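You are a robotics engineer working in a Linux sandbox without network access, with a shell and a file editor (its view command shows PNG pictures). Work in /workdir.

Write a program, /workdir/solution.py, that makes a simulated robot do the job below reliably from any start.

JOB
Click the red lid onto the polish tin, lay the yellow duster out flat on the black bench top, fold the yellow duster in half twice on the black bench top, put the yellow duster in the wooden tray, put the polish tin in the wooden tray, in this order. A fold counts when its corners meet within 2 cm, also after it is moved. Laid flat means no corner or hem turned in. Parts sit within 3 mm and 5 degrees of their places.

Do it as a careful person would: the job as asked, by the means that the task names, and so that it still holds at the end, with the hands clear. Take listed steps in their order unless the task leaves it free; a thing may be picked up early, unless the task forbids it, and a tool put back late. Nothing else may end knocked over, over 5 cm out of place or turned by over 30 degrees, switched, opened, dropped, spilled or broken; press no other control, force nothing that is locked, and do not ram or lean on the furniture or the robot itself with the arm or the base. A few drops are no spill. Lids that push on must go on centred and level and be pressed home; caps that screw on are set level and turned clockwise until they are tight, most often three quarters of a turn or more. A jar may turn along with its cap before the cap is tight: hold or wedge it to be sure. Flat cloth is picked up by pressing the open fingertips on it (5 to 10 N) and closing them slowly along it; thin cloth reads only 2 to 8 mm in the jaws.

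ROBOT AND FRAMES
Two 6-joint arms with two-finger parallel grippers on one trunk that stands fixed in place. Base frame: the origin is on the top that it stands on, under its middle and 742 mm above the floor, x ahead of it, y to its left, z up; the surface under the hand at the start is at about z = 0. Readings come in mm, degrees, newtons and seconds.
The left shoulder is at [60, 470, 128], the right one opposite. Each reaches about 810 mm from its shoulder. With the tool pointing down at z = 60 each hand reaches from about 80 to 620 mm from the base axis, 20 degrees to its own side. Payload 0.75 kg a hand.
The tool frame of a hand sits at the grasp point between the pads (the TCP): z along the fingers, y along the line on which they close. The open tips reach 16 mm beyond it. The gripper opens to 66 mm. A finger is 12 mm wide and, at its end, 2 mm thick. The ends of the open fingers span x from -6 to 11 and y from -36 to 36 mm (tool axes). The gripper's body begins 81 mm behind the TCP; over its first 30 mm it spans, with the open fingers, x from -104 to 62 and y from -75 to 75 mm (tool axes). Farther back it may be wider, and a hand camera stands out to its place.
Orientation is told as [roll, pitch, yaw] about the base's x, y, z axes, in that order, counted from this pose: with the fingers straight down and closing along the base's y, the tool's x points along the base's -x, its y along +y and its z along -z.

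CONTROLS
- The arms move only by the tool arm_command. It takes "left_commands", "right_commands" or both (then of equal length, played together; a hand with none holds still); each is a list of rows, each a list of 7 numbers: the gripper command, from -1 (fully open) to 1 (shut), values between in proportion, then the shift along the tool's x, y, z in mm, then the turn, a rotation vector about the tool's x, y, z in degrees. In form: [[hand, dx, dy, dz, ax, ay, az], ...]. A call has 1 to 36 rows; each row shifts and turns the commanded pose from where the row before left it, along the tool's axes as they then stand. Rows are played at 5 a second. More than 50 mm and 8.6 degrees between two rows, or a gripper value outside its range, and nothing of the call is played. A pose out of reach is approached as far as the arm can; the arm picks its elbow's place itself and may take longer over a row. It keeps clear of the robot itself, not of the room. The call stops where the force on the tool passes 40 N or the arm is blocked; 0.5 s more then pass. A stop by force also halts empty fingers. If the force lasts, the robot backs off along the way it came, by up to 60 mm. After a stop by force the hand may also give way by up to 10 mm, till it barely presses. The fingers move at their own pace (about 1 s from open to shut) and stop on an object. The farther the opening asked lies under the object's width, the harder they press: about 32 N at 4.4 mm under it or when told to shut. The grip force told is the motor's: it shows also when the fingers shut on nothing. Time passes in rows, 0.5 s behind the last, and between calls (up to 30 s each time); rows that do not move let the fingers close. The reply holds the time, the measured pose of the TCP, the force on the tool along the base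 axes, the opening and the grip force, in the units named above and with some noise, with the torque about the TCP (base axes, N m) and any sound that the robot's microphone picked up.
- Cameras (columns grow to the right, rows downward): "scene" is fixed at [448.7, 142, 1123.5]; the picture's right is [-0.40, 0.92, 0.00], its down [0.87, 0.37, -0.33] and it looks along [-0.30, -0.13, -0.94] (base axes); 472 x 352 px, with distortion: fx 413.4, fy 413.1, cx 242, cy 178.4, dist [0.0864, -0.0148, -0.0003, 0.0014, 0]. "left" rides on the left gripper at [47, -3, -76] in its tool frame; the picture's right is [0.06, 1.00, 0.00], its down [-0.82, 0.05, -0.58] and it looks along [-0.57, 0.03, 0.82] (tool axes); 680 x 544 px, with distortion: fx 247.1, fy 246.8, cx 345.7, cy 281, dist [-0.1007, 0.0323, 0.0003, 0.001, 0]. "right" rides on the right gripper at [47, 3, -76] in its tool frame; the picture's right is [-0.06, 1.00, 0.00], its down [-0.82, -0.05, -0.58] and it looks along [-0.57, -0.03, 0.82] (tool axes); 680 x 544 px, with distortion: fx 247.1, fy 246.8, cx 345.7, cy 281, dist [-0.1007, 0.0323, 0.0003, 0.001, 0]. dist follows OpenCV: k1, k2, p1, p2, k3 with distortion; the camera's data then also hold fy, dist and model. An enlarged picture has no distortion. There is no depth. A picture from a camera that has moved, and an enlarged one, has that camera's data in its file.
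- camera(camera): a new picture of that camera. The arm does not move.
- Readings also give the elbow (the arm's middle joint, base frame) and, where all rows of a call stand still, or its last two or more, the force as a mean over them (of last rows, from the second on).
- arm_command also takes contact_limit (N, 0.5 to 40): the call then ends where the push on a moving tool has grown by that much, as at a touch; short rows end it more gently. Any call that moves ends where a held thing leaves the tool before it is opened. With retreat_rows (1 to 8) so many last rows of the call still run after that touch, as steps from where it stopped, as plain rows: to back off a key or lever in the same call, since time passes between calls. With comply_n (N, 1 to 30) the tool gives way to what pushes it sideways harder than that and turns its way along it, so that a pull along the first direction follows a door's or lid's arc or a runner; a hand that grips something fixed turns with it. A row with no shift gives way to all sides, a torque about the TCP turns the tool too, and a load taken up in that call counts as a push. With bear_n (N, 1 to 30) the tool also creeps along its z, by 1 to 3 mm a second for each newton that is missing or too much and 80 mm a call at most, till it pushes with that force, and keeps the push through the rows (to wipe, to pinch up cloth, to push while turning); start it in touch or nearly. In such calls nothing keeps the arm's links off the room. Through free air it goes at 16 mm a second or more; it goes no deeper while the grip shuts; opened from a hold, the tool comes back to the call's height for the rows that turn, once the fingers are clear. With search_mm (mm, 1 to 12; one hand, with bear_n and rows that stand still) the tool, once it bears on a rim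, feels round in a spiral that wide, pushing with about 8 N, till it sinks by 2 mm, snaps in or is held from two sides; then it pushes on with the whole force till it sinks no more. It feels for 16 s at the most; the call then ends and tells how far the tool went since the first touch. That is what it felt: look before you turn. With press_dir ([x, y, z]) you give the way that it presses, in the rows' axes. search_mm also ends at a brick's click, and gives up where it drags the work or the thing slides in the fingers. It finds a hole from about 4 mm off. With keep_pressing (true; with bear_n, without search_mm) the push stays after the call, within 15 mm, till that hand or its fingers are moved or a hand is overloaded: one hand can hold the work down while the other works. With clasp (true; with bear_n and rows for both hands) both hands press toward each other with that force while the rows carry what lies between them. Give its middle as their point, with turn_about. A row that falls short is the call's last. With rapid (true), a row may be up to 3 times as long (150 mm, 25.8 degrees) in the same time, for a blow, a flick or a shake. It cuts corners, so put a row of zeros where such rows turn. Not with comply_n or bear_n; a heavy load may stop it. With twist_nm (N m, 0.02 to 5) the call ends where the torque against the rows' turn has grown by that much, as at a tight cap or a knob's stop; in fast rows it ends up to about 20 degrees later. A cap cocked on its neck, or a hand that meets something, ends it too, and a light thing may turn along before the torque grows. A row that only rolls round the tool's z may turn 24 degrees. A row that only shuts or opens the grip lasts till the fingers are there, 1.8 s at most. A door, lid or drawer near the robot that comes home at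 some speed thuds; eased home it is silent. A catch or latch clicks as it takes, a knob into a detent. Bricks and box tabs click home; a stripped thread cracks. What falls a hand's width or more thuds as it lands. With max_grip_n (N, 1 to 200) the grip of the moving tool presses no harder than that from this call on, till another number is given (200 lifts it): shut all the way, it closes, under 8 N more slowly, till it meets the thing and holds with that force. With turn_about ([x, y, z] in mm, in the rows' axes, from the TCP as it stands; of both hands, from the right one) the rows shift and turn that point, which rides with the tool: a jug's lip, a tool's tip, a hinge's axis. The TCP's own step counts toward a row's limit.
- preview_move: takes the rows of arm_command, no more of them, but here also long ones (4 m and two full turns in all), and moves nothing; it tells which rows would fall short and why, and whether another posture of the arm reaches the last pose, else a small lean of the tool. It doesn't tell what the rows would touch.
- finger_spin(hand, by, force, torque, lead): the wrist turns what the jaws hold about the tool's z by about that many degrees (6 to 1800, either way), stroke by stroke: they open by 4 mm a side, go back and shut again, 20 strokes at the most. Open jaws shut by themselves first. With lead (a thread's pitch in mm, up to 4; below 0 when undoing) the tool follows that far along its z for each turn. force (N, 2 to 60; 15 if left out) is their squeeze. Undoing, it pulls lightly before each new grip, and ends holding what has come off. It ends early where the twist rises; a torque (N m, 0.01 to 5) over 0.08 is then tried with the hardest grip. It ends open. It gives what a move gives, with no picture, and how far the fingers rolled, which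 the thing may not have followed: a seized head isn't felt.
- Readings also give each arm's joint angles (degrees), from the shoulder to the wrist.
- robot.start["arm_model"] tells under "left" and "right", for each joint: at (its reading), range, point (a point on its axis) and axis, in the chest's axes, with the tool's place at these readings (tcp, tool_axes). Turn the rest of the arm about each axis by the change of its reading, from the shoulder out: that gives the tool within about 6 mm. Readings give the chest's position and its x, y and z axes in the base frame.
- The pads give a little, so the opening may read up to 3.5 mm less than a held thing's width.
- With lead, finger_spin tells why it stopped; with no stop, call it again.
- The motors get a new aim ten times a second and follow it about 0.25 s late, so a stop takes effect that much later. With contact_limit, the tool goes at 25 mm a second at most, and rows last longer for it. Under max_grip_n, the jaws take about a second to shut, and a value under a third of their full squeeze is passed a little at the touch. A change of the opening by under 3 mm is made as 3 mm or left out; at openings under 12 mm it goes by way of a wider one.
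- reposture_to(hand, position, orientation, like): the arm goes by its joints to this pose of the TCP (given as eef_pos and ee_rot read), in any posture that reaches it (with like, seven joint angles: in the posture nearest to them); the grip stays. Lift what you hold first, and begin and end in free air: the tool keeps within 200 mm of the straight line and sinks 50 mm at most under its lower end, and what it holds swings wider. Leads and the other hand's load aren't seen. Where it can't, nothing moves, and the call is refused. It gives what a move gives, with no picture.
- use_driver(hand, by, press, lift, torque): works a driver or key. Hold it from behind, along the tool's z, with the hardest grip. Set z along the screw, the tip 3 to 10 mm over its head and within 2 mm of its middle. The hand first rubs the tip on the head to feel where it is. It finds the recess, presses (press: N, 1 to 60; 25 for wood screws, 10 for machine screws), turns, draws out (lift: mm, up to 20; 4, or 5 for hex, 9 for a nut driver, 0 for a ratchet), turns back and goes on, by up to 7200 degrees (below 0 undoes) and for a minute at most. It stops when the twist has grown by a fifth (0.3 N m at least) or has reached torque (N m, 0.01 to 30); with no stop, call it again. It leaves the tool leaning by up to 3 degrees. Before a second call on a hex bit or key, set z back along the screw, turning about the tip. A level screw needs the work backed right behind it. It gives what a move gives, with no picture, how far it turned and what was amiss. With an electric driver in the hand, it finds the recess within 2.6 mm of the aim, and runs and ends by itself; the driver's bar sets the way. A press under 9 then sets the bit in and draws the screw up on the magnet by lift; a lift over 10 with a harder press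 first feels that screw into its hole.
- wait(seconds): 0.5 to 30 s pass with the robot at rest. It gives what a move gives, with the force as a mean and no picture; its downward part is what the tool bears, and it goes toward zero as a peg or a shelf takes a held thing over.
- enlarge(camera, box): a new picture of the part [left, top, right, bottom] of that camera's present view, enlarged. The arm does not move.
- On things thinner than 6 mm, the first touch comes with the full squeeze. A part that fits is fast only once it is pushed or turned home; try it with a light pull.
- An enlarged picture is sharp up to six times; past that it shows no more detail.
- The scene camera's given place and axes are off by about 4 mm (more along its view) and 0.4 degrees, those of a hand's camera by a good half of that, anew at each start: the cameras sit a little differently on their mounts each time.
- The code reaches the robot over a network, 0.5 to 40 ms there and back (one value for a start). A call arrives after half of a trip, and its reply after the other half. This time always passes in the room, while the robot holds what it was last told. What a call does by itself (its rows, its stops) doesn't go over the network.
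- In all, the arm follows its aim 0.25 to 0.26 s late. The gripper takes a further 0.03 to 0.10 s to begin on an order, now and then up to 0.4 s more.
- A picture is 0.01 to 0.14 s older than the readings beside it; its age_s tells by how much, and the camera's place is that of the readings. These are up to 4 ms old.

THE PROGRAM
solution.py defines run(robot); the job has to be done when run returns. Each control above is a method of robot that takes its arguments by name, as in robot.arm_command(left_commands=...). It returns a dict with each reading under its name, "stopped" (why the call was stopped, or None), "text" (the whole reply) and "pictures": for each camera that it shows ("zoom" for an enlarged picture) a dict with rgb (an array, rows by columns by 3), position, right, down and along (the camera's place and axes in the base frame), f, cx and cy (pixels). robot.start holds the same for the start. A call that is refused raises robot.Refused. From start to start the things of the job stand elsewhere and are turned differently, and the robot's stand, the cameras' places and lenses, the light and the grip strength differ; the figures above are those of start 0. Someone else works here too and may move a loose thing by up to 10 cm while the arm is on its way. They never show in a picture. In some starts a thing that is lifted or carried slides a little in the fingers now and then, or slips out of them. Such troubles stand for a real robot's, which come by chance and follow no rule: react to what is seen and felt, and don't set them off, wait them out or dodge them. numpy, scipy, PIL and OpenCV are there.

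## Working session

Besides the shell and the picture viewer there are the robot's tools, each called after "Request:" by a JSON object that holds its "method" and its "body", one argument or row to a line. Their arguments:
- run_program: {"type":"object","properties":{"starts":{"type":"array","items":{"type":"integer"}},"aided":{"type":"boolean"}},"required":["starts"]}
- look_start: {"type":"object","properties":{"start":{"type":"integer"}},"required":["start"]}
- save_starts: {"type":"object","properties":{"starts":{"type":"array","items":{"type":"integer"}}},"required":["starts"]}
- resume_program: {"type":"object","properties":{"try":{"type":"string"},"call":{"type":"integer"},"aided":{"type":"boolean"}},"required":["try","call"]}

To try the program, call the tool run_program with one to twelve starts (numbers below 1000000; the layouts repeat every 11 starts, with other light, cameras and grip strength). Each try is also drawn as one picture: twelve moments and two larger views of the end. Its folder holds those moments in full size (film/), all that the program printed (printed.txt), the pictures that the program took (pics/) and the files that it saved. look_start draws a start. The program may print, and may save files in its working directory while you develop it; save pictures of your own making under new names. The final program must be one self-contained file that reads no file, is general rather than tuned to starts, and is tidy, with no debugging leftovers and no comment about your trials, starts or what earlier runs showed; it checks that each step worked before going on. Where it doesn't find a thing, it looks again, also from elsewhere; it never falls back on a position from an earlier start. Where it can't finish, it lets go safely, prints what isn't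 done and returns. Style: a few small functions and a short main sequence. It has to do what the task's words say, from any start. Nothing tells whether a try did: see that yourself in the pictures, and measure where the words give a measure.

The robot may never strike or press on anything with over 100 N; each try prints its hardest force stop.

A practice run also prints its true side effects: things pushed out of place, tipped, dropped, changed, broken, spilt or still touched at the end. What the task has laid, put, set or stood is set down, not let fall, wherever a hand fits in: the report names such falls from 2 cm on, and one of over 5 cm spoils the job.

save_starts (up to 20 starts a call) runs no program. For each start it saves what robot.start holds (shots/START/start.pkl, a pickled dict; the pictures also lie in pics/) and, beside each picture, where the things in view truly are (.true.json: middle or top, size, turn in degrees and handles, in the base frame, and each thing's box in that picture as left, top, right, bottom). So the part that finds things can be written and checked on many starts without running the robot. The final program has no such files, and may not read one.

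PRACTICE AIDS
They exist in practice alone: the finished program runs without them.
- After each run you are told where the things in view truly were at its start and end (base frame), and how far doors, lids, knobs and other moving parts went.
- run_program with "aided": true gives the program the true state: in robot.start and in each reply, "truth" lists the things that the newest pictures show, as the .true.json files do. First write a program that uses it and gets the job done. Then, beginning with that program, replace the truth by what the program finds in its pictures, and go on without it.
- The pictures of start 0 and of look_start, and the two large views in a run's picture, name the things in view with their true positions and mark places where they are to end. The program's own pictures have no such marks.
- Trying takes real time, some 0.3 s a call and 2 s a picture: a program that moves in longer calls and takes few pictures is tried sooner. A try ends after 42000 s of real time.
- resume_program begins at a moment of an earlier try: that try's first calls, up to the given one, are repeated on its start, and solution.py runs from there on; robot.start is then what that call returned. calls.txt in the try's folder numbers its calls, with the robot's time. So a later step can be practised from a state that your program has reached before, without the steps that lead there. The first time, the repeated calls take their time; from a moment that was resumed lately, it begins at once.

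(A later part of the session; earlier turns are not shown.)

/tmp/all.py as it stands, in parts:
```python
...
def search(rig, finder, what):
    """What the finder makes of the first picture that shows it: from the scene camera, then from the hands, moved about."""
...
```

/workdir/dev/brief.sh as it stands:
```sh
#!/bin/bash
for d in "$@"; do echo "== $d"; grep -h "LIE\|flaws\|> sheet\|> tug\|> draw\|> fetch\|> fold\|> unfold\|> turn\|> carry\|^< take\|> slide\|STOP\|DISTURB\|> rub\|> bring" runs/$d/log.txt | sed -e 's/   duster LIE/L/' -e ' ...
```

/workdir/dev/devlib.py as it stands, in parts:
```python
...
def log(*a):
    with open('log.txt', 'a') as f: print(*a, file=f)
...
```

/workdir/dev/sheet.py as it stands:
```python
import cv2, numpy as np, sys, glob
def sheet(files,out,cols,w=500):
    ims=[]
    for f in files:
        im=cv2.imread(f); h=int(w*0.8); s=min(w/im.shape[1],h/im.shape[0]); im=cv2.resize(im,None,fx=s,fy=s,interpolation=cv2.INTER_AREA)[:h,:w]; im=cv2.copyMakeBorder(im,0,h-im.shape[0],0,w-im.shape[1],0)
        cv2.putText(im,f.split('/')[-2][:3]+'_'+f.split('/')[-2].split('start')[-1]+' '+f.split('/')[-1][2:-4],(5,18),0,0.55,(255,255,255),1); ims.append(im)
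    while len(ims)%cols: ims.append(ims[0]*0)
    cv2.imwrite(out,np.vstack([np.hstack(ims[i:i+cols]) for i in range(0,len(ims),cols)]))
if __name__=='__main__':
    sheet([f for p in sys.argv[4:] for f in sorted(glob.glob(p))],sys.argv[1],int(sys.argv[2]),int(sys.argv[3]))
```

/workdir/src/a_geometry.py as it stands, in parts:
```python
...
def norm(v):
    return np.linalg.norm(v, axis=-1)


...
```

```bash
cd /workdir && cat > dev/o43.py <<'E'
import re,glob,sys,numpy as np
np.set_printoptions(linewidth=200,suppress=True)
rows=[]
for f in sorted(glob.glob('runs/054_start*/log.txt')+glob.glob('runs/060_start*/log.txt')):
    n=int(f.split('start')[1].split('/')[0]); s=-1 if n%11==7 else 1
    L=open(f).read().splitlines()
    for i,l in enumerate(L):
        if l.startswith('> sheet *x'):
            rest=L[i+1:i+16]; 
            try:
                j=next(k for k,x in enumerate(rest) if 'duster' in x or x.startswith('> sheet'))
                if 'hang' not in rest[j]: continue
                H=np.array(eval(re.search(r'(\[\[.*\]\])',rest[j]).group(1)))*[1,s,1]
                lies=[x for x in rest[j:] if 'LIE' in x][:2]
                c0=float(re.search(r'cover=([\d.]+)',lies[0]).group(1)); lie=lies[0] if c0>0.95 else lies[1]
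                C=np.array(eval(re.search(r'(\[\[.*\]\])',lie).group(1)))*[1,s,1]; cov=float(re.search(r'cover=([\d.]+)',lie).group(1))
            except (StopIteration,IndexError): continue
            o=np.argsort(H[:,2]); b=sorted(o[:2],key=lambda k:-H[k,1]); t=sorted(o[2:],key=lambda k:-H[k,1])
            P=C[[b[0],b[1],t[1],t[0]],:2].astype(float)   # rear-left, rear-right, front-right, front-left
            # distance lost at each corner: from the other three
            diag=[np.linalg.norm(P[0]-P[2]),np.linalg.norm(P[1]-P[3])]; sd=[np.linalg.norm(P[k]-P[(k+1)%4]) for k in range(4)]
            lost=[(628-sd[k]-sd[k-1]) for k in range(4)]
            pin=[x for x in rest[:j] if 'pinch' in x][0]; pl=re.findall(r'closing (-?\d+) lean (\d+)',pin)
            print(f"{f[5:8]}:{n} {l.split('twist')[1].split('worth')[0].replace('length ','l'):11s} TL{H[t[0]]} TR{H[t[1]]} BL{H[b[0]]} BR{H[b[1]]} cov {cov:.2f} lost RL,RR,FR,FL {np.int32(lost)} z {C[[b[0],b[1],t[1],t[0]],2]}".replace('  ',' '))
E
python3 dev/o43.py | cut -c1-200
```

```text
054:100 -0 l311  TL[ 30 -68 265] TR[ 46 -298 277] BL[ 48 -28 24] BR[ 62 -321  45] cov 1.01 lost RL,RR,FR,FL [11 30 25 6] z [3 1 3 2]
054:100 5 l311   TL[ 33 -65 274] TR[ 32 -297 278] BL[53 -8 40] BR[ 54 -301  49] cov 1.01 lost RL,RR,FR,FL [13 30 25 7] z [3 1 1 3]
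054:100 4 l266   TL[ 32 -56 284] TR[ 42 -237 291] BL[ 49 -10 58] BR[ 24 -297  69] cov 0.98 lost RL,RR,FR,FL [ 4 5 47 46] z [1 1 1 9]
054:103 -90 l302  TL[ 35 -60 283] TR[ 34 -296 281] BL[ 23 -31 58] BR[  5 -331  45] cov 0.97 lost RL,RR,FR,FL [10 6 7 11] z [1 2 2 4]
054:103 1 l304   TL[ 26 -54 281] TR[ 58 -303 293] BL[ 64 -34 49] BR[ 39 -302  21] cov 0.96 lost RL,RR,FR,FL [43 10 54 87] z [1 7 3 4]
054:103 -88 l261  TL[ 43 -75 316] TR[ 20 -289 306] BL[ 35 -29 55] BR[ 36 -320  46] cov 0.97 lost RL,RR,FR,FL [ 1 51 86 37] z [7 5 2 1]
054:103 -89 l311  TL[ 43 -69 286] TR[ 43 -311 284] BL[-31 -32 56] BR[ 49 -290  56] cov 0.97 lost RL,RR,FR,FL [37 54 22 5] z [5 1 1 9]
054:105 -82 l311  TL[ 44 -90 300] TR[ 37 -312 285] BL[ 8 -61 47] BR[ 15 -359  65] cov 1.01 lost RL,RR,FR,FL [-2 1 7 3] z [1 8 1 2]
054:105 -1 l288  TL[ 26 -47 284] TR[ 37 -297 291] BL[ 9 -29 55] BR[ 64 -302  55] cov 1.00 lost RL,RR,FR,FL [13 14 21 20] z [ 6 10 1 12]
054:107 -2 l265  TL[ 14 -30 262] TR[ 38 -265 286] BL[ 59 -11 54] BR[ 48 -260  51] cov 0.96 lost RL,RR,FR,FL [86 61 69 94] z [1 1 1 1]
054:107 -92 l254  TL[ 24 -77 324] TR[ 27 -285 282] BL[ 44 -41 87] BR[ 24 -299  43] cov 1.00 lost RL,RR,FR,FL [26 36 57 47] z [1 2 1 1]
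054:107 -86 l311  TL[ 36 -81 288] TR[ 35 -290 287] BL[-22 -21 52] BR[ 54 -299  39] cov 1.00 lost RL,RR,FR,FL [18 33 23 8] z [1 1 1 1]
054:108 -2 l306  TL[ 30 -56 287] TR[ 38 -301 281] BL[ 67 -49 67] BR[ 51 -336  48] cov 0.95 lost RL,RR,FR,FL [109 41 12 79] z [3 1 1 1]
054:108 -100 l253 TL[ 33 -53 262] TR[ 40 -253 305] BL[-30 -32 48] BR[ 35 -260  48] cov 0.85 lost RL,RR,FR,FL [110 66 107 151] z [1 1 5 1]
054:108 -1 l311  TL[ 33 -68 275] TR[ 45 -310 278] BL[33 -1 59] BR[ 55 -294  41] cov 0.96 lost RL,RR,FR,FL [36 49 31 17] z [ 2 1 4 10]
054:108 -91 l311  TL[ 28 -70 288] TR[ 35 -317 295] BL[ 41 -55 60] BR[ 56 -346  58] cov 0.98 lost RL,RR,FR,FL [43 18 12 37] z [1 4 7 1]
054:108 -3 l310  TL[ 30 -60 280] TR[ 38 -308 285] BL[ 21 -47 63] BR[ 80 -328  53] cov 0.98 lost RL,RR,FR,FL [42 19 13 37] z [ 1 5 10 8]
054:108 0 l311   TL[ 33 -56 283] TR[ 40 -309 286] BL[ 41 -54 67] BR[ 73 -337  54] cov 0.98 lost RL,RR,FR,FL [41 19 12 34] z [ 1 4 11 1]
054:108 -2 l311  TL[ 21 -67 285] TR[ 41 -309 288] BL[ 43 -56 70] BR[ 74 -341  55] cov 0.98 lost RL,RR,FR,FL [46 20 16 41] z [ 1 4 12 1]
054:108 -90 l260  TL[ 30 -6 268] TR[ 27 -267 285] BL[-24 -51 38] BR[ 63 -296  59] cov 0.96 lost RL,RR,FR,FL [39 84 51 7] z [5 1 1 1]
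054:108 -76 l311  TL[ 47 -37 284] TR[ 33 -305 281] BL[ 35 -48 44] BR[ 37 -341  37] cov 0.98 lost RL,RR,FR,FL [19 21 49 47] z [12 1 1 3]
054:110 -1 l284  TL[ 31 -35 272] TR[ 31 -271 290] BL[29 11 57] BR[ 74 -285  52] cov 0.99 lost RL,RR,FR,FL [31 37 34 28] z [12 1 3 17]
054:110 -96 l285  TL[ 46 -99 290] TR[ 40 -287 304] BL[ 46 -25 70] BR[ 55 -312  65] cov 0.99 lost RL,RR,FR,FL [28 24 26 30] z [ 1 1 10 8]
054:200 -7 l311  TL[ 37 -55 291] TR[ 31 -308 286] BL[ 43 -49 48] BR[ 37 -305  55] cov 0.98 lost RL,RR,FR,FL [38 53 27 12] z [11 1 1 1]
054:200 1 l311   TL[ 32 -55 282] TR[ 33 -296 289] BL[ 54 -22 47] BR[ 57 -297  58] cov 0.98 lost RL,RR,FR,FL [31 47 31 15] z [10 1 5 1]
054:200 -93 l310  TL[ 52 -69 287] TR[ 29 -316 291] BL[ 41 -52 51] BR[ 18 -335  42] cov 0.99 lost RL,RR,FR,FL [35 18 17 34] z [1 2 1 7]
054:203 -4 l311  TL[ 21 -67 301] TR[ 37 -316 292] BL[ 51 -59 81] BR[ 59 -331  49] cov 1.00 lost RL,RR,FR,FL [62 34 13 42] z [5 2 1 3]
054:203 -6 l311  TL[ 39 -71 281] TR[ 34 -303 276] BL[ 66 -58 65] BR[ -16 -328  36] cov 1.00 lost RL,RR,FR,FL [59 30 11 40] z [5 2 4 3]
054:203 -5 l311  TL[ 37 -55 288] TR[ 39 -307 290] BL[ 48 -50 64] BR[ 61 -334  36] cov 1.00 lost RL,RR,FR,FL [61 30 13 45] z [4 2 3 5]
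054:203 -4 l311  TL[ 31 -55 287] TR[ 36 -305 280] BL[ 52 -62 64] BR[ 44 -344  44] cov 1.00 lost RL,RR,FR,FL [60 31 13 43] z [4 2 7 5]
054:203 -4 l311  TL[ 40 -69 283] TR[ 34 -306 276] BL[ 60 -66 66] BR[ 56 -355  50] cov 1.00 lost RL,RR,FR,FL [58 28 11 42] z [4 2 5 4]
054:203 -2 l311  TL[ 22 -73 280] TR[ 38 -307 286] BL[ 44 -64 65] BR[ 50 -344  49] cov 1.00 lost RL,RR,FR,FL [59 30 14 43] z [4 3 7 4]
054:203 -3 l311  TL[ 26 -67 276] TR[ 39 -305 279] BL[ 58 -64 66] BR[ 70 -350  52] cov 1.00 lost RL,RR,FR,FL [59 29 15 45] z [3 2 6 4]
054:208 -7 l311  TL[ 25 -72 292] TR[ 32 -316 284] BL[ 25 -66 37] BR[ 59 -356  58] cov 0.99 lost RL,RR,FR,FL [ 0 15 25 10] z [7 2 5 1]
054:208 -2 l304  TL[ 29 -63 285] TR[ 33 -307 292] BL[ 40 -35 45] BR[ 65 -328  48] cov 1.00 lost RL,RR,FR,FL [ 5 2 10 13] z [1 1 3 1]
054:210 -85 l227  TL[ 51 -27 279] TR[ 53 -248 224] BL[ 48 -58 22] BR[ -17 -215  25] cov 0.71 lost RL,RR,FR,FL [178 237 151 92] z [1 1 1 5]
054:210 -3 l311  TL[ 32 -55 274] TR[ 35 -296 297] BL[ 47 -30 44] BR[ 54 -311  50] cov 1.01 lost RL,RR,FR,FL [0 2 8 6] z [1 1 2 5]
054:210 -87 l311  TL[ 33 -58 284] TR[ 37 -308 288] BL[ 42 -74 53] BR[ 30 -329  49] cov 0.99 lost RL,RR,FR,FL [63 27 11 46] z [1 1 1 1]
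054:210 -3 l311  TL[ 38 -48 293] TR[ 42 -295 278] BL[ 60 -51 64] BR[ 40 -338  47] cov 1.00 lost RL,RR,FR,FL [60 24 7 44] z [1 1 1 3]
054:210 -4 l311  TL[ 35 -54 281] TR[ 39 -301 283] BL[ 70 -63 65] BR[ 81 -335  56] cov 1.00 lost RL,RR,FR,FL [60 23 10 46] z [1 1 1 3]
054:210 -4 l311  TL[ 41 -53 281] TR[ 43 -301 282] BL[ 73 -60 64] BR[ 79 -333  51] cov 1.00 lost RL,RR,FR,FL [61 26 8 43] z [1 1 1 3]
054:210 -3 l311  TL[ 33 -54 280] TR[ 40 -297 280] BL[ 68 -58 65] BR[ 75 -338  52] cov 1.00 lost RL,RR,FR,FL [61 24 8 45] z [1 1 1 3]
060:220 -94 l311  TL[ 25 -76 287] TR[ 52 -300 298] BL[-10 -30 53] BR[ 29 -312  32] cov 1.00 lost RL,RR,FR,FL [0 0 7 7] z [1 5 1 1]
060:220 -91 l306  TL[ 33 -67 280] TR[ 32 -301 292] BL[ 16 -49 57] BR[ 30 -333  45] cov 0.99 lost RL,RR,FR,FL [39 24 9 25] z [24 5 1 3]
060:220 0 l311   TL[ 33 -52 289] TR[ 40 -303 283] BL[ 41 -53 50] BR[ 14 -344  43] cov 1.00 lost RL,RR,FR,FL [29 16 11 24] z [23 4 1 3]
060:221 3 l311   TL[ 24 -53 278] TR[ 44 -297 281] BL[ 51 -62 63] BR[ 70 -334  53] cov 1.00 lost RL,RR,FR,FL [58 28 11 41] z [1 1 1 4]
060:221 -91 l311  TL[ 34 -85 273] TR[ 37 -312 286] BL[-14 -29 47] BR[ 30 -321  41] cov 1.01 lost RL,RR,FR,FL [ 0 1 10 8] z [1 1 1 1]
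060:222 5 l311   TL[ 19 -64 289] TR[ 30 -310 288] BL[ 12 -59 44] BR[ 20 -355  64] cov 1.00 lost RL,RR,FR,FL [30 13 9 25] z [1 1 1 3]
060:222 -93 l311  TL[ 30 -49 278] TR[ 50 -294 280] BL[-13 -53 30] BR[ 43 -335  35] cov 1.01 lost RL,RR,FR,FL [-5 3 8 0] z [1 1 1 1]
060:223 -89 l250  TL[ 34 -44 258] TR[ 41 -241 274] BL[-16 -28 53] BR[ 42 -276  66] cov 1.01 lost RL,RR,FR,FL [15 26 20 10] z [ 1 10 1 19]
060:223 -86 l311  TL[ 48 -77 321] TR[ 33 -300 272] BL[30 -2 88] BR[ 25 -296  30] cov 1.01 lost RL,RR,FR,FL [19 10 8 17] z [10 1 6 1]
060:223 1 l311   TL[ 42 -55 291] TR[ 34 -297 278] BL[ 27 -43 48] BR[ 64 -338  48] cov 1.01 lost RL,RR,FR,FL [22 9 14 27] z [10 1 7 5]
060:223 -88 l311  TL[ 46 -69 296] TR[ 45 -298 275] BL[-10 -30 55] BR[ 43 -306  31] cov 1.01 lost RL,RR,FR,FL [ 8 3 22 27] z [3 7 2 8]
060:223 -89 l311  TL[ 49 -24 281] TR[ 32 -296 292] BL[-20 -51 43] BR[ 29 -342  50] cov 1.01 lost RL,RR,FR,FL [ 1 11 27 17] z [7 3 8 1]
060:223 -89 l311  TL[ 32 -72 293] TR[ 24 -299 290] BL[-30 -19 76] BR[ 20 -294  52] cov 1.01 lost RL,RR,FR,FL [ 7 23 22 7] z [3 8 3 5]
060:223 -86 l311  TL[ 46 -78 321] TR[ 33 -308 280] BL[ 44 -14 88] BR[ 36 -299  35] cov 1.00 lost RL,RR,FR,FL [56 30 12 37] z [1 1 5 2]
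060:223 3 l311   TL[ 40 -46 291] TR[ 38 -297 280] BL[ 36 -40 51] BR[ 43 -339  43] cov 1.00 lost RL,RR,FR,FL [57 28 14 44] z [1 1 4 5]
060:223 3 l311   TL[ 40 -51 280] TR[ 37 -293 279] BL[ 35 -38 47] BR[ 21 -338  35] cov 1.00 lost RL,RR,FR,FL [55 29 17 44] z [1 1 4 5]
060:223 -87 l311  TL[ 34 -99 253] TR[ 40 -310 287] BL[-34 -40 43] BR[ 32 -331  58] cov 1.01 lost RL,RR,FR,FL [ 9 3 23 30] z [1 2 5 7]
060:223 -2 l311  TL[ 36 -76 267] TR[ 31 -297 278] BL[32 -1 50] BR[ 64 -301  41] cov 0.99 lost RL,RR,FR,FL [17 5 39 51] z [ 2 2 5 14]
060:224 -2 l311  TL[ 13 -61 293] TR[ 36 -312 293] BL[ 47 -45 50] BR[ 34 -338  46] cov 0.98 lost RL,RR,FR,FL [97 60 7 44] z [1 4 1 1]
060:224 2 l311   TL[ 28 -69 270] TR[ 38 -300 279] BL[ 61 -65 46] BR[ 19 -346  38] cov 0.98 lost RL,RR,FR,FL [97 60 11 49] z [1 4 1 1]
060:224 -88 l311  TL[ 48 -88 277] TR[ 35 -303 285] BL[-21 -23 52] BR[ 40 -315  39] cov 0.97 lost RL,RR,FR,FL [35 4 59 89] z [ 4 1 1 15]
060:225 -87 l306  TL[ 46 -87 314] TR[ 14 -327 287] BL[ 37 -66 106] BR[ 20 -336 120] cov 1.00 lost RL,RR,FR,FL [-2 6 17 8] z [ 1 1 1 12]
060:226 -4 l311  TL[ 32 -56 274] TR[ 45 -297 283] BL[ 22 -49 40] BR[ 58 -326  35] cov 1.00 lost RL,RR,FR,FL [2 9 9 2] z [2 1 5 1]
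060:227 9 l301   TL[ 21 -49 290] TR[ 34 -306 286] BL[ 29 -22 56] BR[ 31 -315  50] cov 0.99 lost RL,RR,FR,FL [ 5 10 10 5] z [9 3 3 1]
060:227 86 l273  TL[ 30 -62 286] TR[ 22 -276 293] BL[ 42 -42 66] BR[ -1 -322  42] cov 0.98 lost RL,RR,FR,FL [ 3 20 59 42] z [1 1 1 3]
060:228 1 l285   TL[ 37 -59 283] TR[ 42 -298 304] BL[ 41 -69 30] BR[ -25 -341  46] cov 0.98 lost RL,RR,FR,FL [40 35 51 56] z [ 1 1 18 7]
060:228 -83 l311  TL[ 34 -92 282] TR[ 66 -319 292] BL[ 30 -32 47] BR[ 16 -304  54] cov 0.98 lost RL,RR,FR,FL [16 44 45 17] z [ 1 12 5 1]
060:229 -84 l311  TL[ 61 -81 305] TR[ 44 -311 286] BL[ 64 -73 22] BR[  0 -362  42] cov 0.99 lost RL,RR,FR,FL [83 42 11 51] z [1 6 1 1]
060:229 1 l311   TL[ 28 -66 292] TR[ 36 -293 274] BL[ 78 -77 43] BR[ -23 -339  31] cov 0.99 lost RL,RR,FR,FL [82 40 14 56] z [1 6 1 1]
060:229 1 l311   TL[ 32 -75 282] TR[ 41 -298 280] BL[ 74 -72 44] BR[ 46 -354  40] cov 0.99 lost RL,RR,FR,FL [83 42 16 58] z [1 6 1 1]
060:229 -89 l311  TL[ 40 -90 285] TR[ 41 -300 274] BL[-27 -44 42] BR[  6 -331  56] cov 1.00 lost RL,RR,FR,FL [-1 6 15 7] z [6 1 3 1]
060:230 -93 l215  TL[ 51 -58 283] TR[ 48 -256 279] BL[ -7 -50 30] BR[ 33 -290  45] cov 0.95 lost RL,RR,FR,FL [18 11 81 87] z [2 6 1 1]
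060:230 12 l311  TL[ 29 -62 282] TR[ 59 -310 275] BL[ 48 -20 64] BR[ 39 -301  26] cov 0.99 lost RL,RR,FR,FL [ 2 5 14 11] z [1 7 4 1]
060:240 -9 l214  TL[ 39 -38 261] TR[ 64 -240 321] BL[ 12 -56 37] BR[ 35 -220  45] cov 0.85 lost RL,RR,FR,FL [129 65 58 123] z [1 8 1 1]
060:240 -90 l244  TL[ 25 -61 297] TR[ 29 -241 314] BL[ 46 -18 113] BR[ 29 -309  98] cov 0.93 lost RL,RR,FR,FL [19 63 75 31] z [ 7 1 12 1]
060:240 -85 l308  TL[ 42 -68 296] TR[ 29 -300 300] BL[ 16 -66 31] BR[ 32 -323  63] cov 0.94 lost RL,RR,FR,FL [61 70 31 21] z [ 1 11 2 1]
060:240 -92 l295  TL[ 38 -63 268] TR[ 38 -290 288] BL[ 12 -51 64] BR[ 30 -341  56] cov 1.00 lost RL,RR,FR,FL [32 17 5 21] z [13 2 7 1]
```

```bash
cd /workdir && for s in 220 228 221 222 224 225 226 229 230; do echo == $s; grep -h "front \|   plan\|duster shut\|duster down\|duster hang w=\[[3-9].*, 1[0-9][0-9]\]\|  tray " runs/060_start$s/log.txt | sed -e 's/array//g' -e 's/ open.*pairs/ p/' | cut -c1-260 | head -9; done; python3 dev/sheet.py v/a.png 5 400 'runs/060_start220/k_14lie.png' 'runs/060_start220/k_14shut.png' 'runs/060_start220/k_14hang.png' 'runs/060_start220/k_14down.png' 'runs/060_start220/k_15lie.png' 'runs/060_start228/k_29lie.png' 'runs/060_start228/k_29shut.png' 'runs/060_start228/k_29hang.png' 'runs/060_start228/k_29down.png' 'runs/060_start228/k_30lie.png'
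```

```text
== 220
   front 406.25
   plan {'left': (45, -12, [47, 33], ([417.2, -42.7,   2. ]), ([155. , -38.3,  27. ]), -1), 'right': (45, -12, [23, 23], ([ 417.2, -157.7,    2. ]), ([ 148.4, -153.2,   27. ]), -1)}
   duster shut t=380 goal [[409.2, -42.7, 8.0], [409.2, -157.7, 8.0]] tips [[411.8, -44.0, 19.9], [410.0, -158.2, 11.3]] w=[2.1, 2.6] [[419, -176, 18], [115, -165, 3], [114, -174, 5], [417, -173, 18]] p 9 all 305 xy 305
   duster down t=386 goal [[144.3, -38.1, 13.0], [137.4, -153.0, 13.0]] tips [[148.1, -38.7, 17.0], [140.1, -153.4, 13.6]] w=[2.1, 2.5] [[140, -171, 25], [113, -165, 4], [112, -175, 6], [140, -168, 21]] p 10 all 35 xy 29
   tray [214. 226.   0.] 6 [218.0, 224.0, 14.0]
   tray [214. 230.   0.] 6 [218.0, 224.0, 14.0]
   plan {'left': (45, -20, [25, 25], ([417.2,  75.8,   2. ]), ([223.6, 291.2,  26. ]), -174), 'right': (45, -20, [37, 37], ([417.2, -40.4,   2. ]), ([235.5, 175.6,  26. ]), -174)}
   duster shut t=425 goal [[409.2, 75.8, 8.0], [409.2, -40.4, 8.0]] tips [[409.3, 75.1, 17.5], [410.0, -38.7, 16.6]] w=[3.7, 13.2] [[288, -60, 8], [271, -51, 4], [270, -60, 5], [288, -58, 5]] p 9 all 20 xy 19
   duster down t=434 goal [[235.5, 292.4, 19.0], [247.5, 176.9, 19.0]] tips [[230.7, 288.9, 21.4], [246.7, 176.8, 17.5]] w=[4.2, 11.6] [[121, 154, 7], [147, 183, 24], [148, 228, 7], [102, 214, 7]] p 48 all 79 xy 79
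== 228
   front 405.25
   duster hang w=[4.7, 2.1] [[31, -83, 298], [30, -47, 145], [60, -243, 149], [73, -236, 194]] p 157 all 221 xy 198
   duster hang w=[3.6, 2.9] [[72, -26, 177], [-17, -138, 159], [12, -281, 276], [86, -35, 247]] p 187 all 280 xy 262
   duster hang w=[3.0, 3.2] [[51, -300, 287], [81, -51, 226], [23, -1, 245], [6, -114, 145]] p 238 all 303 xy 300
   duster hang w=[3.9, 1.9] [[-1, 33, 222], [-25, -104, 118], [41, -274, 344], [25, -57, 270]] p 230 all 333 xy 310
   plan {'left': (45, -12, [47, 33], ([416.2, -42.9,   2. ]), ([149.5, -39.2,  27. ]), -1), 'right': (45, -12, [23, 23], ([ 416.2, -156.8,    2. ]), ([ 151.2, -153. ,   27. ]), -1)}
   duster shut t=752 goal [[408.2, -42.9, 8.0], [408.2, -156.8, 8.0]] tips [[408.7, -44.7, 18.2], [406.8, -155.6, 11.4]] w=[2.0, 2.7] [[423, -173, 22], [118, -176, 5], [121, -178, 5], [404, -141, 13]] p 38 all 305 xy 305
   duster down t=758 goal [[138.6, -39.0, 13.0], [140.3, -152.8, 13.0]] tips [[142.8, -36.8, 15.5], [144.1, -155.9, 13.3]] w=[2.0, 2.8] [[144, -172, 30], [114, -175, 7], [117, -177, 11], [145, -139, 8]] p 40 all 48 xy 48
   tray [130. 214.   0.] 4 [132.0, 213.0, 14.0]
== 221
   front 406.75
   plan {'left': (40, -18, [45, 31], ([417.8, -47.3,   2. ]), ([153.7, -42.7,  27. ]), -1), 'right': (40, -18, [25, 25], ([ 417.8, -162.5,    2. ]), ([ 157.3, -158. ,   27. ]), -1)}
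   duster shut t=511 goal [[409.8, -47.3, 8.0], [409.8, -162.5, 8.0]] tips [[409.7, -48.3, 16.7], [407.6, -162.0, 14.0]] w=[2.3, 2.3] [[123, -179, 11], [125, -164, 14], [419, -168, 23], [428, -162, 35]] p 16 all 306 xy 305
   duster down t=517 goal [[142.9, -42.5, 13.0], [146.6, -157.8, 13.0]] tips [[154.7, -42.2, 23.3], [151.6, -158.2, 16.7]] w=[2.3, 2.3] [[119, -175, 14], [122, -161, 17], [150, -165, 31], [145, -161, 42]] p 15 all 41 xy 33
   tray [146. 234.   0.] 6 [145.0, 232.0, 14.0]
   tray [146. 234.   0.] 8 [145.0, 232.0, 14.0]
   plan {'left': (45, -20, [23, 21], ([417.8,  90.9,   2. ]), ([214.1, 304.4,  26. ]), -172), 'right': (45, -20, [41, 41], ([417.8, -28.2,   2. ]), ([232.3, 186.7,  26. ]), -172)}
   duster shut t=555 goal [[409.8, 90.9, 8.0], [409.8, -28.2, 8.0]] tips [[409.0, 90.7, 12.9], [409.8, -27.5, 15.2]] w=[9.9, 7.2] [[274, -44, 4], [272, -34, 6], [290, -36, 11], [274, -30, 10]] p 17 all 19 xy 18
   duster down t=563 goal [[226.0, 306.1, 19.0], [244.2, 188.4, 19.0]] tips [[220.0, 307.4, 17.1], [238.3, 191.4, 20.9]] w=[9.9, 8.0] [[106, 151, 11], [111, 158, 10], [123, 160, 16], [104, 165, 15]] p 15 all 20 xy 20
== 222
   front 409.75
   plan {'left': (40, -12, [45, 33], ([420.8, -41.4,   2. ]), ([153.1, -38.8,  27. ]), -1), 'right': (40, -12, [23, 23], ([ 420.8, -156.7,    2. ]), ([ 152.6, -154.1,   27. ]), -1)}
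   duster shut t=404 goal [[412.8, -41.4, 8.0], [412.8, -156.7, 8.0]] tips [[412.8, -41.1, 15.6], [413.4, -156.9, 13.1]] w=[2.2, 2.4] [[425, -166, 26], [426, -163, 30], [121, -179, 7], [123, -178, 5]] p 5 all 306 xy 305
   duster down t=410 goal [[142.1, -38.7, 13.0], [141.6, -154.0, 13.0]] tips [[146.2, -37.9, 14.8], [143.7, -155.4, 13.8]] w=[2.2, 2.4] [[140, -163, 31], [137, -161, 35], [115, -179, 6], [117, -178, 4]] p 5 all 41 xy 30
   tray [206. 214.   0.] -2 [203.0, 213.0, 14.0]
   tray [206. 214.   0.] -2 [203.0, 213.0, 14.0]
   plan {'left': (45, -20, [29, 29], ([420.8,  58.6,   2. ]), ([239.7, 272.9,  26. ]), 178), 'right': (45, -20, [29, 29], ([420.8, -60. ,   2. ]), ([232.9, 154.5,  26. ]), 178)}
   duster shut t=448 goal [[412.8, 58.6, 8.0], [412.8, -60.0, 8.0]] tips [[412.6, 57.6, 15.4], [413.9, -59.5, 15.3]] w=[3.5, 5.1] [[283, -74, 7], [276, -73, 5], [280, -84, 6], [282, -83, 4]] p 7 all 12 xy 12
   duster down t=457 goal [[251.7, 272.4, 19.0], [244.9, 154.1, 19.0]] tips [[245.3, 271.9, 18.4], [237.7, 158.3, 20.2]] w=[3.5, 4.9] [[110, 146, 13], [105, 148, 11], [107, 140, 11], [113, 142, 9]] p 7 all 10 xy 10
== 224
   front 407.75
   plan {'left': (45, -12, [47, 33], ([418.8, -38.9,   2. ]), ([147.4, -39.3,  27. ]), 0), 'right': (45, -12, [23, 23], ([ 418.8, -152.5,    2. ]), ([ 157. , -152.9,   27. ]), 0)}
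   duster shut t=594 goal [[410.8, -38.9, 8.0], [410.8, -152.5, 8.0]] tips [[411.2, -40.6, 17.7], [412.1, -152.6, 13.2]] w=[2.5, 2.3] [[118, -177, 7], [423, -163, 25], [423, -170, 22], [121, -174, 4]] p 8 all 306 xy 305
   duster down t=600 goal [[136.2, -39.3, 13.0], [146.3, -152.9, 13.0]] tips [[140.3, -38.3, 14.3], [150.1, -152.5, 15.8]] w=[2.5, 2.3] [[117, -179, 8], [147, -163, 31], [148, -171, 31], [119, -176, 6]] p 8 all 41 xy 34
   tray [210. 182.   0.] -6 [213.0, 179.0, 14.0]
   tray [210. 186.   0.] -4 [213.0, 179.0, 14.0]
   plan {'left': (45, -20, [37, 37], ([418.8,  12.7,   2. ]), ([229.6, 246.2,  26. ]), 176), 'right': (45, -20, [21, 21], ([ 418.8, -106.3,    2. ]), ([219.7, 127.6,  26. ]), 176)}
   duster shut t=638 goal [[410.8, 12.7, 8.0], [410.8, -106.3, 8.0]] tips [[408.3, 11.5, 15.4], [411.2, -105.6, 14.1]] w=[3.4, 5.0] [[278, -133, 6], [286, -122, 7], [288, -129, 7], [282, -131, 4]] p 7 all 14 xy 14
   duster down t=647 goal [[241.6, 245.4, 19.0], [231.7, 126.8, 19.0]] tips [[236.8, 243.9, 21.2], [227.1, 127.2, 21.3]] w=[3.4, 4.8] [[97, 111, 9], [99, 120, 13], [104, 116, 15], [103, 115, 7]] p 7 all 10 xy 9
== 225
   front 410.6356249332609
   duster hang w=[3.0, 3.0] [[37, -66, 106], [46, -87, 314], [14, -327, 287], [20, -336, 120]] p 209 all 318 xy 271
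   plan {'left': (40, -18, [45, 33], ([421.6, -41.6,   2. ]), ([156.3, -42.3,  27. ]), 0), 'right': (40, -18, [21, 21], ([ 421.6, -159.2,    2. ]), ([ 155.9, -159.9,   27. ]), 0)}
   duster shut t=426 goal [[413.6, -41.6, 8.0], [413.6, -159.2, 8.0]] tips [[415.4, -41.9, 18.3], [413.7, -158.6, 13.7]] w=[9.6, 2.6] [[123, -187, 1], [121, -175, 1], [424, -172, 24], [428, -172, 32]] p 12 all 309 xy 307
   duster down t=432 goal [[145.4, -42.3, 13.0], [145.0, -159.9, 13.0]] tips [[148.2, -42.0, 12.4], [149.0, -159.4, 16.0]] w=[9.2, 3.0] [[116, -185, 7], [115, -172, 1], [147, -175, 28], [143, -175, 34]] p 14 all 43 xy 33
   tray [186. 242.   0.] 18 [188.0, 238.0, 14.0]
   tray [186. 242.   0.] 18 [188.0, 238.0, 14.0]
   plan {'left': (45, -20, [23, 23], ([421.6,  98.1,   2. ]), ([186.5, 294.1,  26. ]), -162), 'right': (45, -20, [47, 47], ([421.6, -20.3,   2. ]), ([220.8, 180.8,  26. ]), -162)}
   duster shut t=471 goal [[413.6, 98.1, 8.0], [413.6, -20.3, 8.0]] tips [[413.2, 98.2, 16.6], [413.7, -18.8, 16.9]] w=[4.1, 9.2] [[275, -46, 3], [273, -34, 1], [291, -38, 7], [282, -40, 11]] p 12 all 19 xy 18
== 226
   front 407.75
   plan {'left': (45, -12, [47, 33], ([418.8, -39.5,   2. ]), ([155.5, -34.7,  27. ]), -1), 'right': (45, -12, [23, 23], ([ 418.8, -154.3,    2. ]), ([ 150.6, -149.4,   27. ]), -1)}
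   duster shut t=344 goal [[410.8, -39.5, 8.0], [410.8, -154.3, 8.0]] tips [[411.7, -39.8, 17.5], [408.5, -152.5, 14.1]] w=[2.3, 2.5] [[118, -175, 3], [422, -158, 28], [424, -159, 27], [123, -173, 1]] p 6 all 307 xy 306
   duster down t=350 goal [[144.7, -34.5, 13.0], [139.6, -149.2, 13.0]] tips [[147.5, -32.7, 15.8], [143.5, -149.8, 14.5]] w=[2.2, 2.4] [[114, -174, 5], [140, -155, 31], [141, -157, 35], [120, -172, 1]] p 7 all 44 xy 32
   tray [ 74. 218.   0.] 0 [73.0, 220.0, 14.0]
   tray [ 74. 218.   0.] 0 [73.0, 220.0, 14.0]
   plan {'left': (45, -20, [23, 23], ([418.8,  92.4,   2. ]), ([155.4, 266.7,  26. ]), 173), 'right': (45, -20, [35, 31], ([418.8, -26.5,   2. ]), ([140.9, 148.7,  26. ]), 173)}
   duster shut t=390 goal [[410.8, 92.4, 8.0], [410.8, -26.5, 8.0]] tips [[410.8, 90.7, 15.8], [411.2, -25.8, 16.7]] w=[3.3, 5.0] [[273, -49, 3], [277, -34, 4], [280, -38, 11], [278, -47, 1]] p 9 all 16 xy 16
   duster down t=399 goal [[167.3, 265.3, 19.0], [152.8, 147.2, 19.0]] tips [[159.3, 267.0, 20.4], [142.8, 148.6, 21.9]] w=[3.9, 4.7] [[9, 144, 9], [11, 150, 10], [15, 148, 17], [20, 144, 7]] p 11 all 12 xy 11
== 229
   front 408.75
   plan {'left': (40, -12, [45, 33], ([419.8, -44.6,   2. ]), ([151.6, -42.2,  27. ]), -1), 'right': (40, -12, [23, 23], ([ 419.8, -158.6,    2. ]), ([ 152.9, -156.3,   27. ]), -1)}
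   duster shut t=461 goal [[411.8, -44.6, 8.0], [411.8, -158.6, 8.0]] tips [[412.9, -46.6, 17.1], [410.9, -158.3, 12.6]] w=[2.6, 2.4] [[121, -180, 8], [124, -176, 3], [424, -166, 26], [423, -161, 29]] p 7 all 304 xy 303
   duster down t=467 goal [[140.5, -42.1, 13.0], [142.0, -156.2, 13.0]] tips [[144.7, -42.5, 16.4], [145.8, -156.1, 13.9]] w=[2.5, 2.4] [[115, -179, 6], [119, -177, 1], [142, -162, 34], [141, -158, 34]] p 7 all 44 xy 33
   tray [206. 226.   0.] 14 [206.0, 222.0, 14.0]
   tray [206. 226.   0.] 14 [206.0, 222.0, 14.0]
   plan {'left': (45, -20, [25, 25], ([419.8,  86.1,   2. ]), ([221.7, 291.7,  26. ]), -166), 'right': (45, -20, [47, 47], ([419.8, -32. ,   2. ]), ([248.5, 176.8,  26. ]), -166)}
   duster shut t=505 goal [[411.8, 86.1, 8.0], [411.8, -32.0, 8.0]] tips [[412.2, 84.7, 15.6], [409.8, -30.3, 15.1]] w=[3.5, 4.6] [[278, -55, 6], [283, -53, 2], [286, -49, 12], [278, -42, 6]] p 12 all 13 xy 13
   duster down t=514 goal [[233.4, 294.6, 19.0], [260.2, 179.7, 19.0]] tips [[226.1, 292.9, 21.3], [256.6, 183.7, 25.0]] w=[3.7, 4.6] [[145, 122, 10], [151, 129, 7], [150, 125, 17], [143, 128, 12]] p 10 all 11 xy 9
== 230
   front 417.25
   duster hang w=[3.9, 3.5] [[466, -212, 156], [514, -62, 186], [468, -48, 209], [546, -208, 160]] p 80 all 185 xy 178
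   plan {'left': (40, -18, [47, 33], ([428.2, -42.6,   2. ]), ([164.1, -36.9,  27. ]), -1), 'right': (40, -18, [23, 23], ([ 428.2, -155.1,    2. ]), ([ 159.3, -149.3,   27. ]), -1)}
   duster shut t=668 goal [[420.2, -42.6, 8.0], [420.2, -155.1, 8.0]] tips [[420.9, -44.0, 14.6], [420.2, -153.5, 13.3]] w=[4.7, 2.3] [[126, -164, 2], [131, -164, 1], [428, -172, 26], [425, -172, 25]] p 5 all 303 xy 302
   duster down t=674 goal [[153.2, -36.7, 13.0], [148.3, -149.1, 13.0]] tips [[156.1, -35.4, 14.1], [152.9, -148.7, 15.9]] w=[4.3, 2.3] [[120, -168, 3], [125, -167, 1], [144, -166, 33], [145, -167, 27]] p 6 all 38 xy 25
   tray [190. 254.   0.] 8 [189.0, 247.0, 14.0]
   tray [190. 254.   0.] 8 [189.0, 247.0, 14.0]
   plan {'left': (45, -10.0, [37, 37], ([428.2,  26.6,   2. ]), ([399.8, 281.5,  26. ]), 175), 'right': (45, -10.0, [47, 47], ([428.2, -92.5,   2. ]), ([366.4, 167.2,  26. ]), 175)}
   duster shut t=704 goal [[420.2, 26.6, 8.0], [420.2, -92.5, 8.0]] tips [[421.8, 25.7, 17.5], [420.3, -91.1, 15.3]] w=[0.0, 0.0] [[119, -173, 3], [123, -171, 1], [126, -174, 9], [124, -173, 4]] p 5 all 9 xy 7
```

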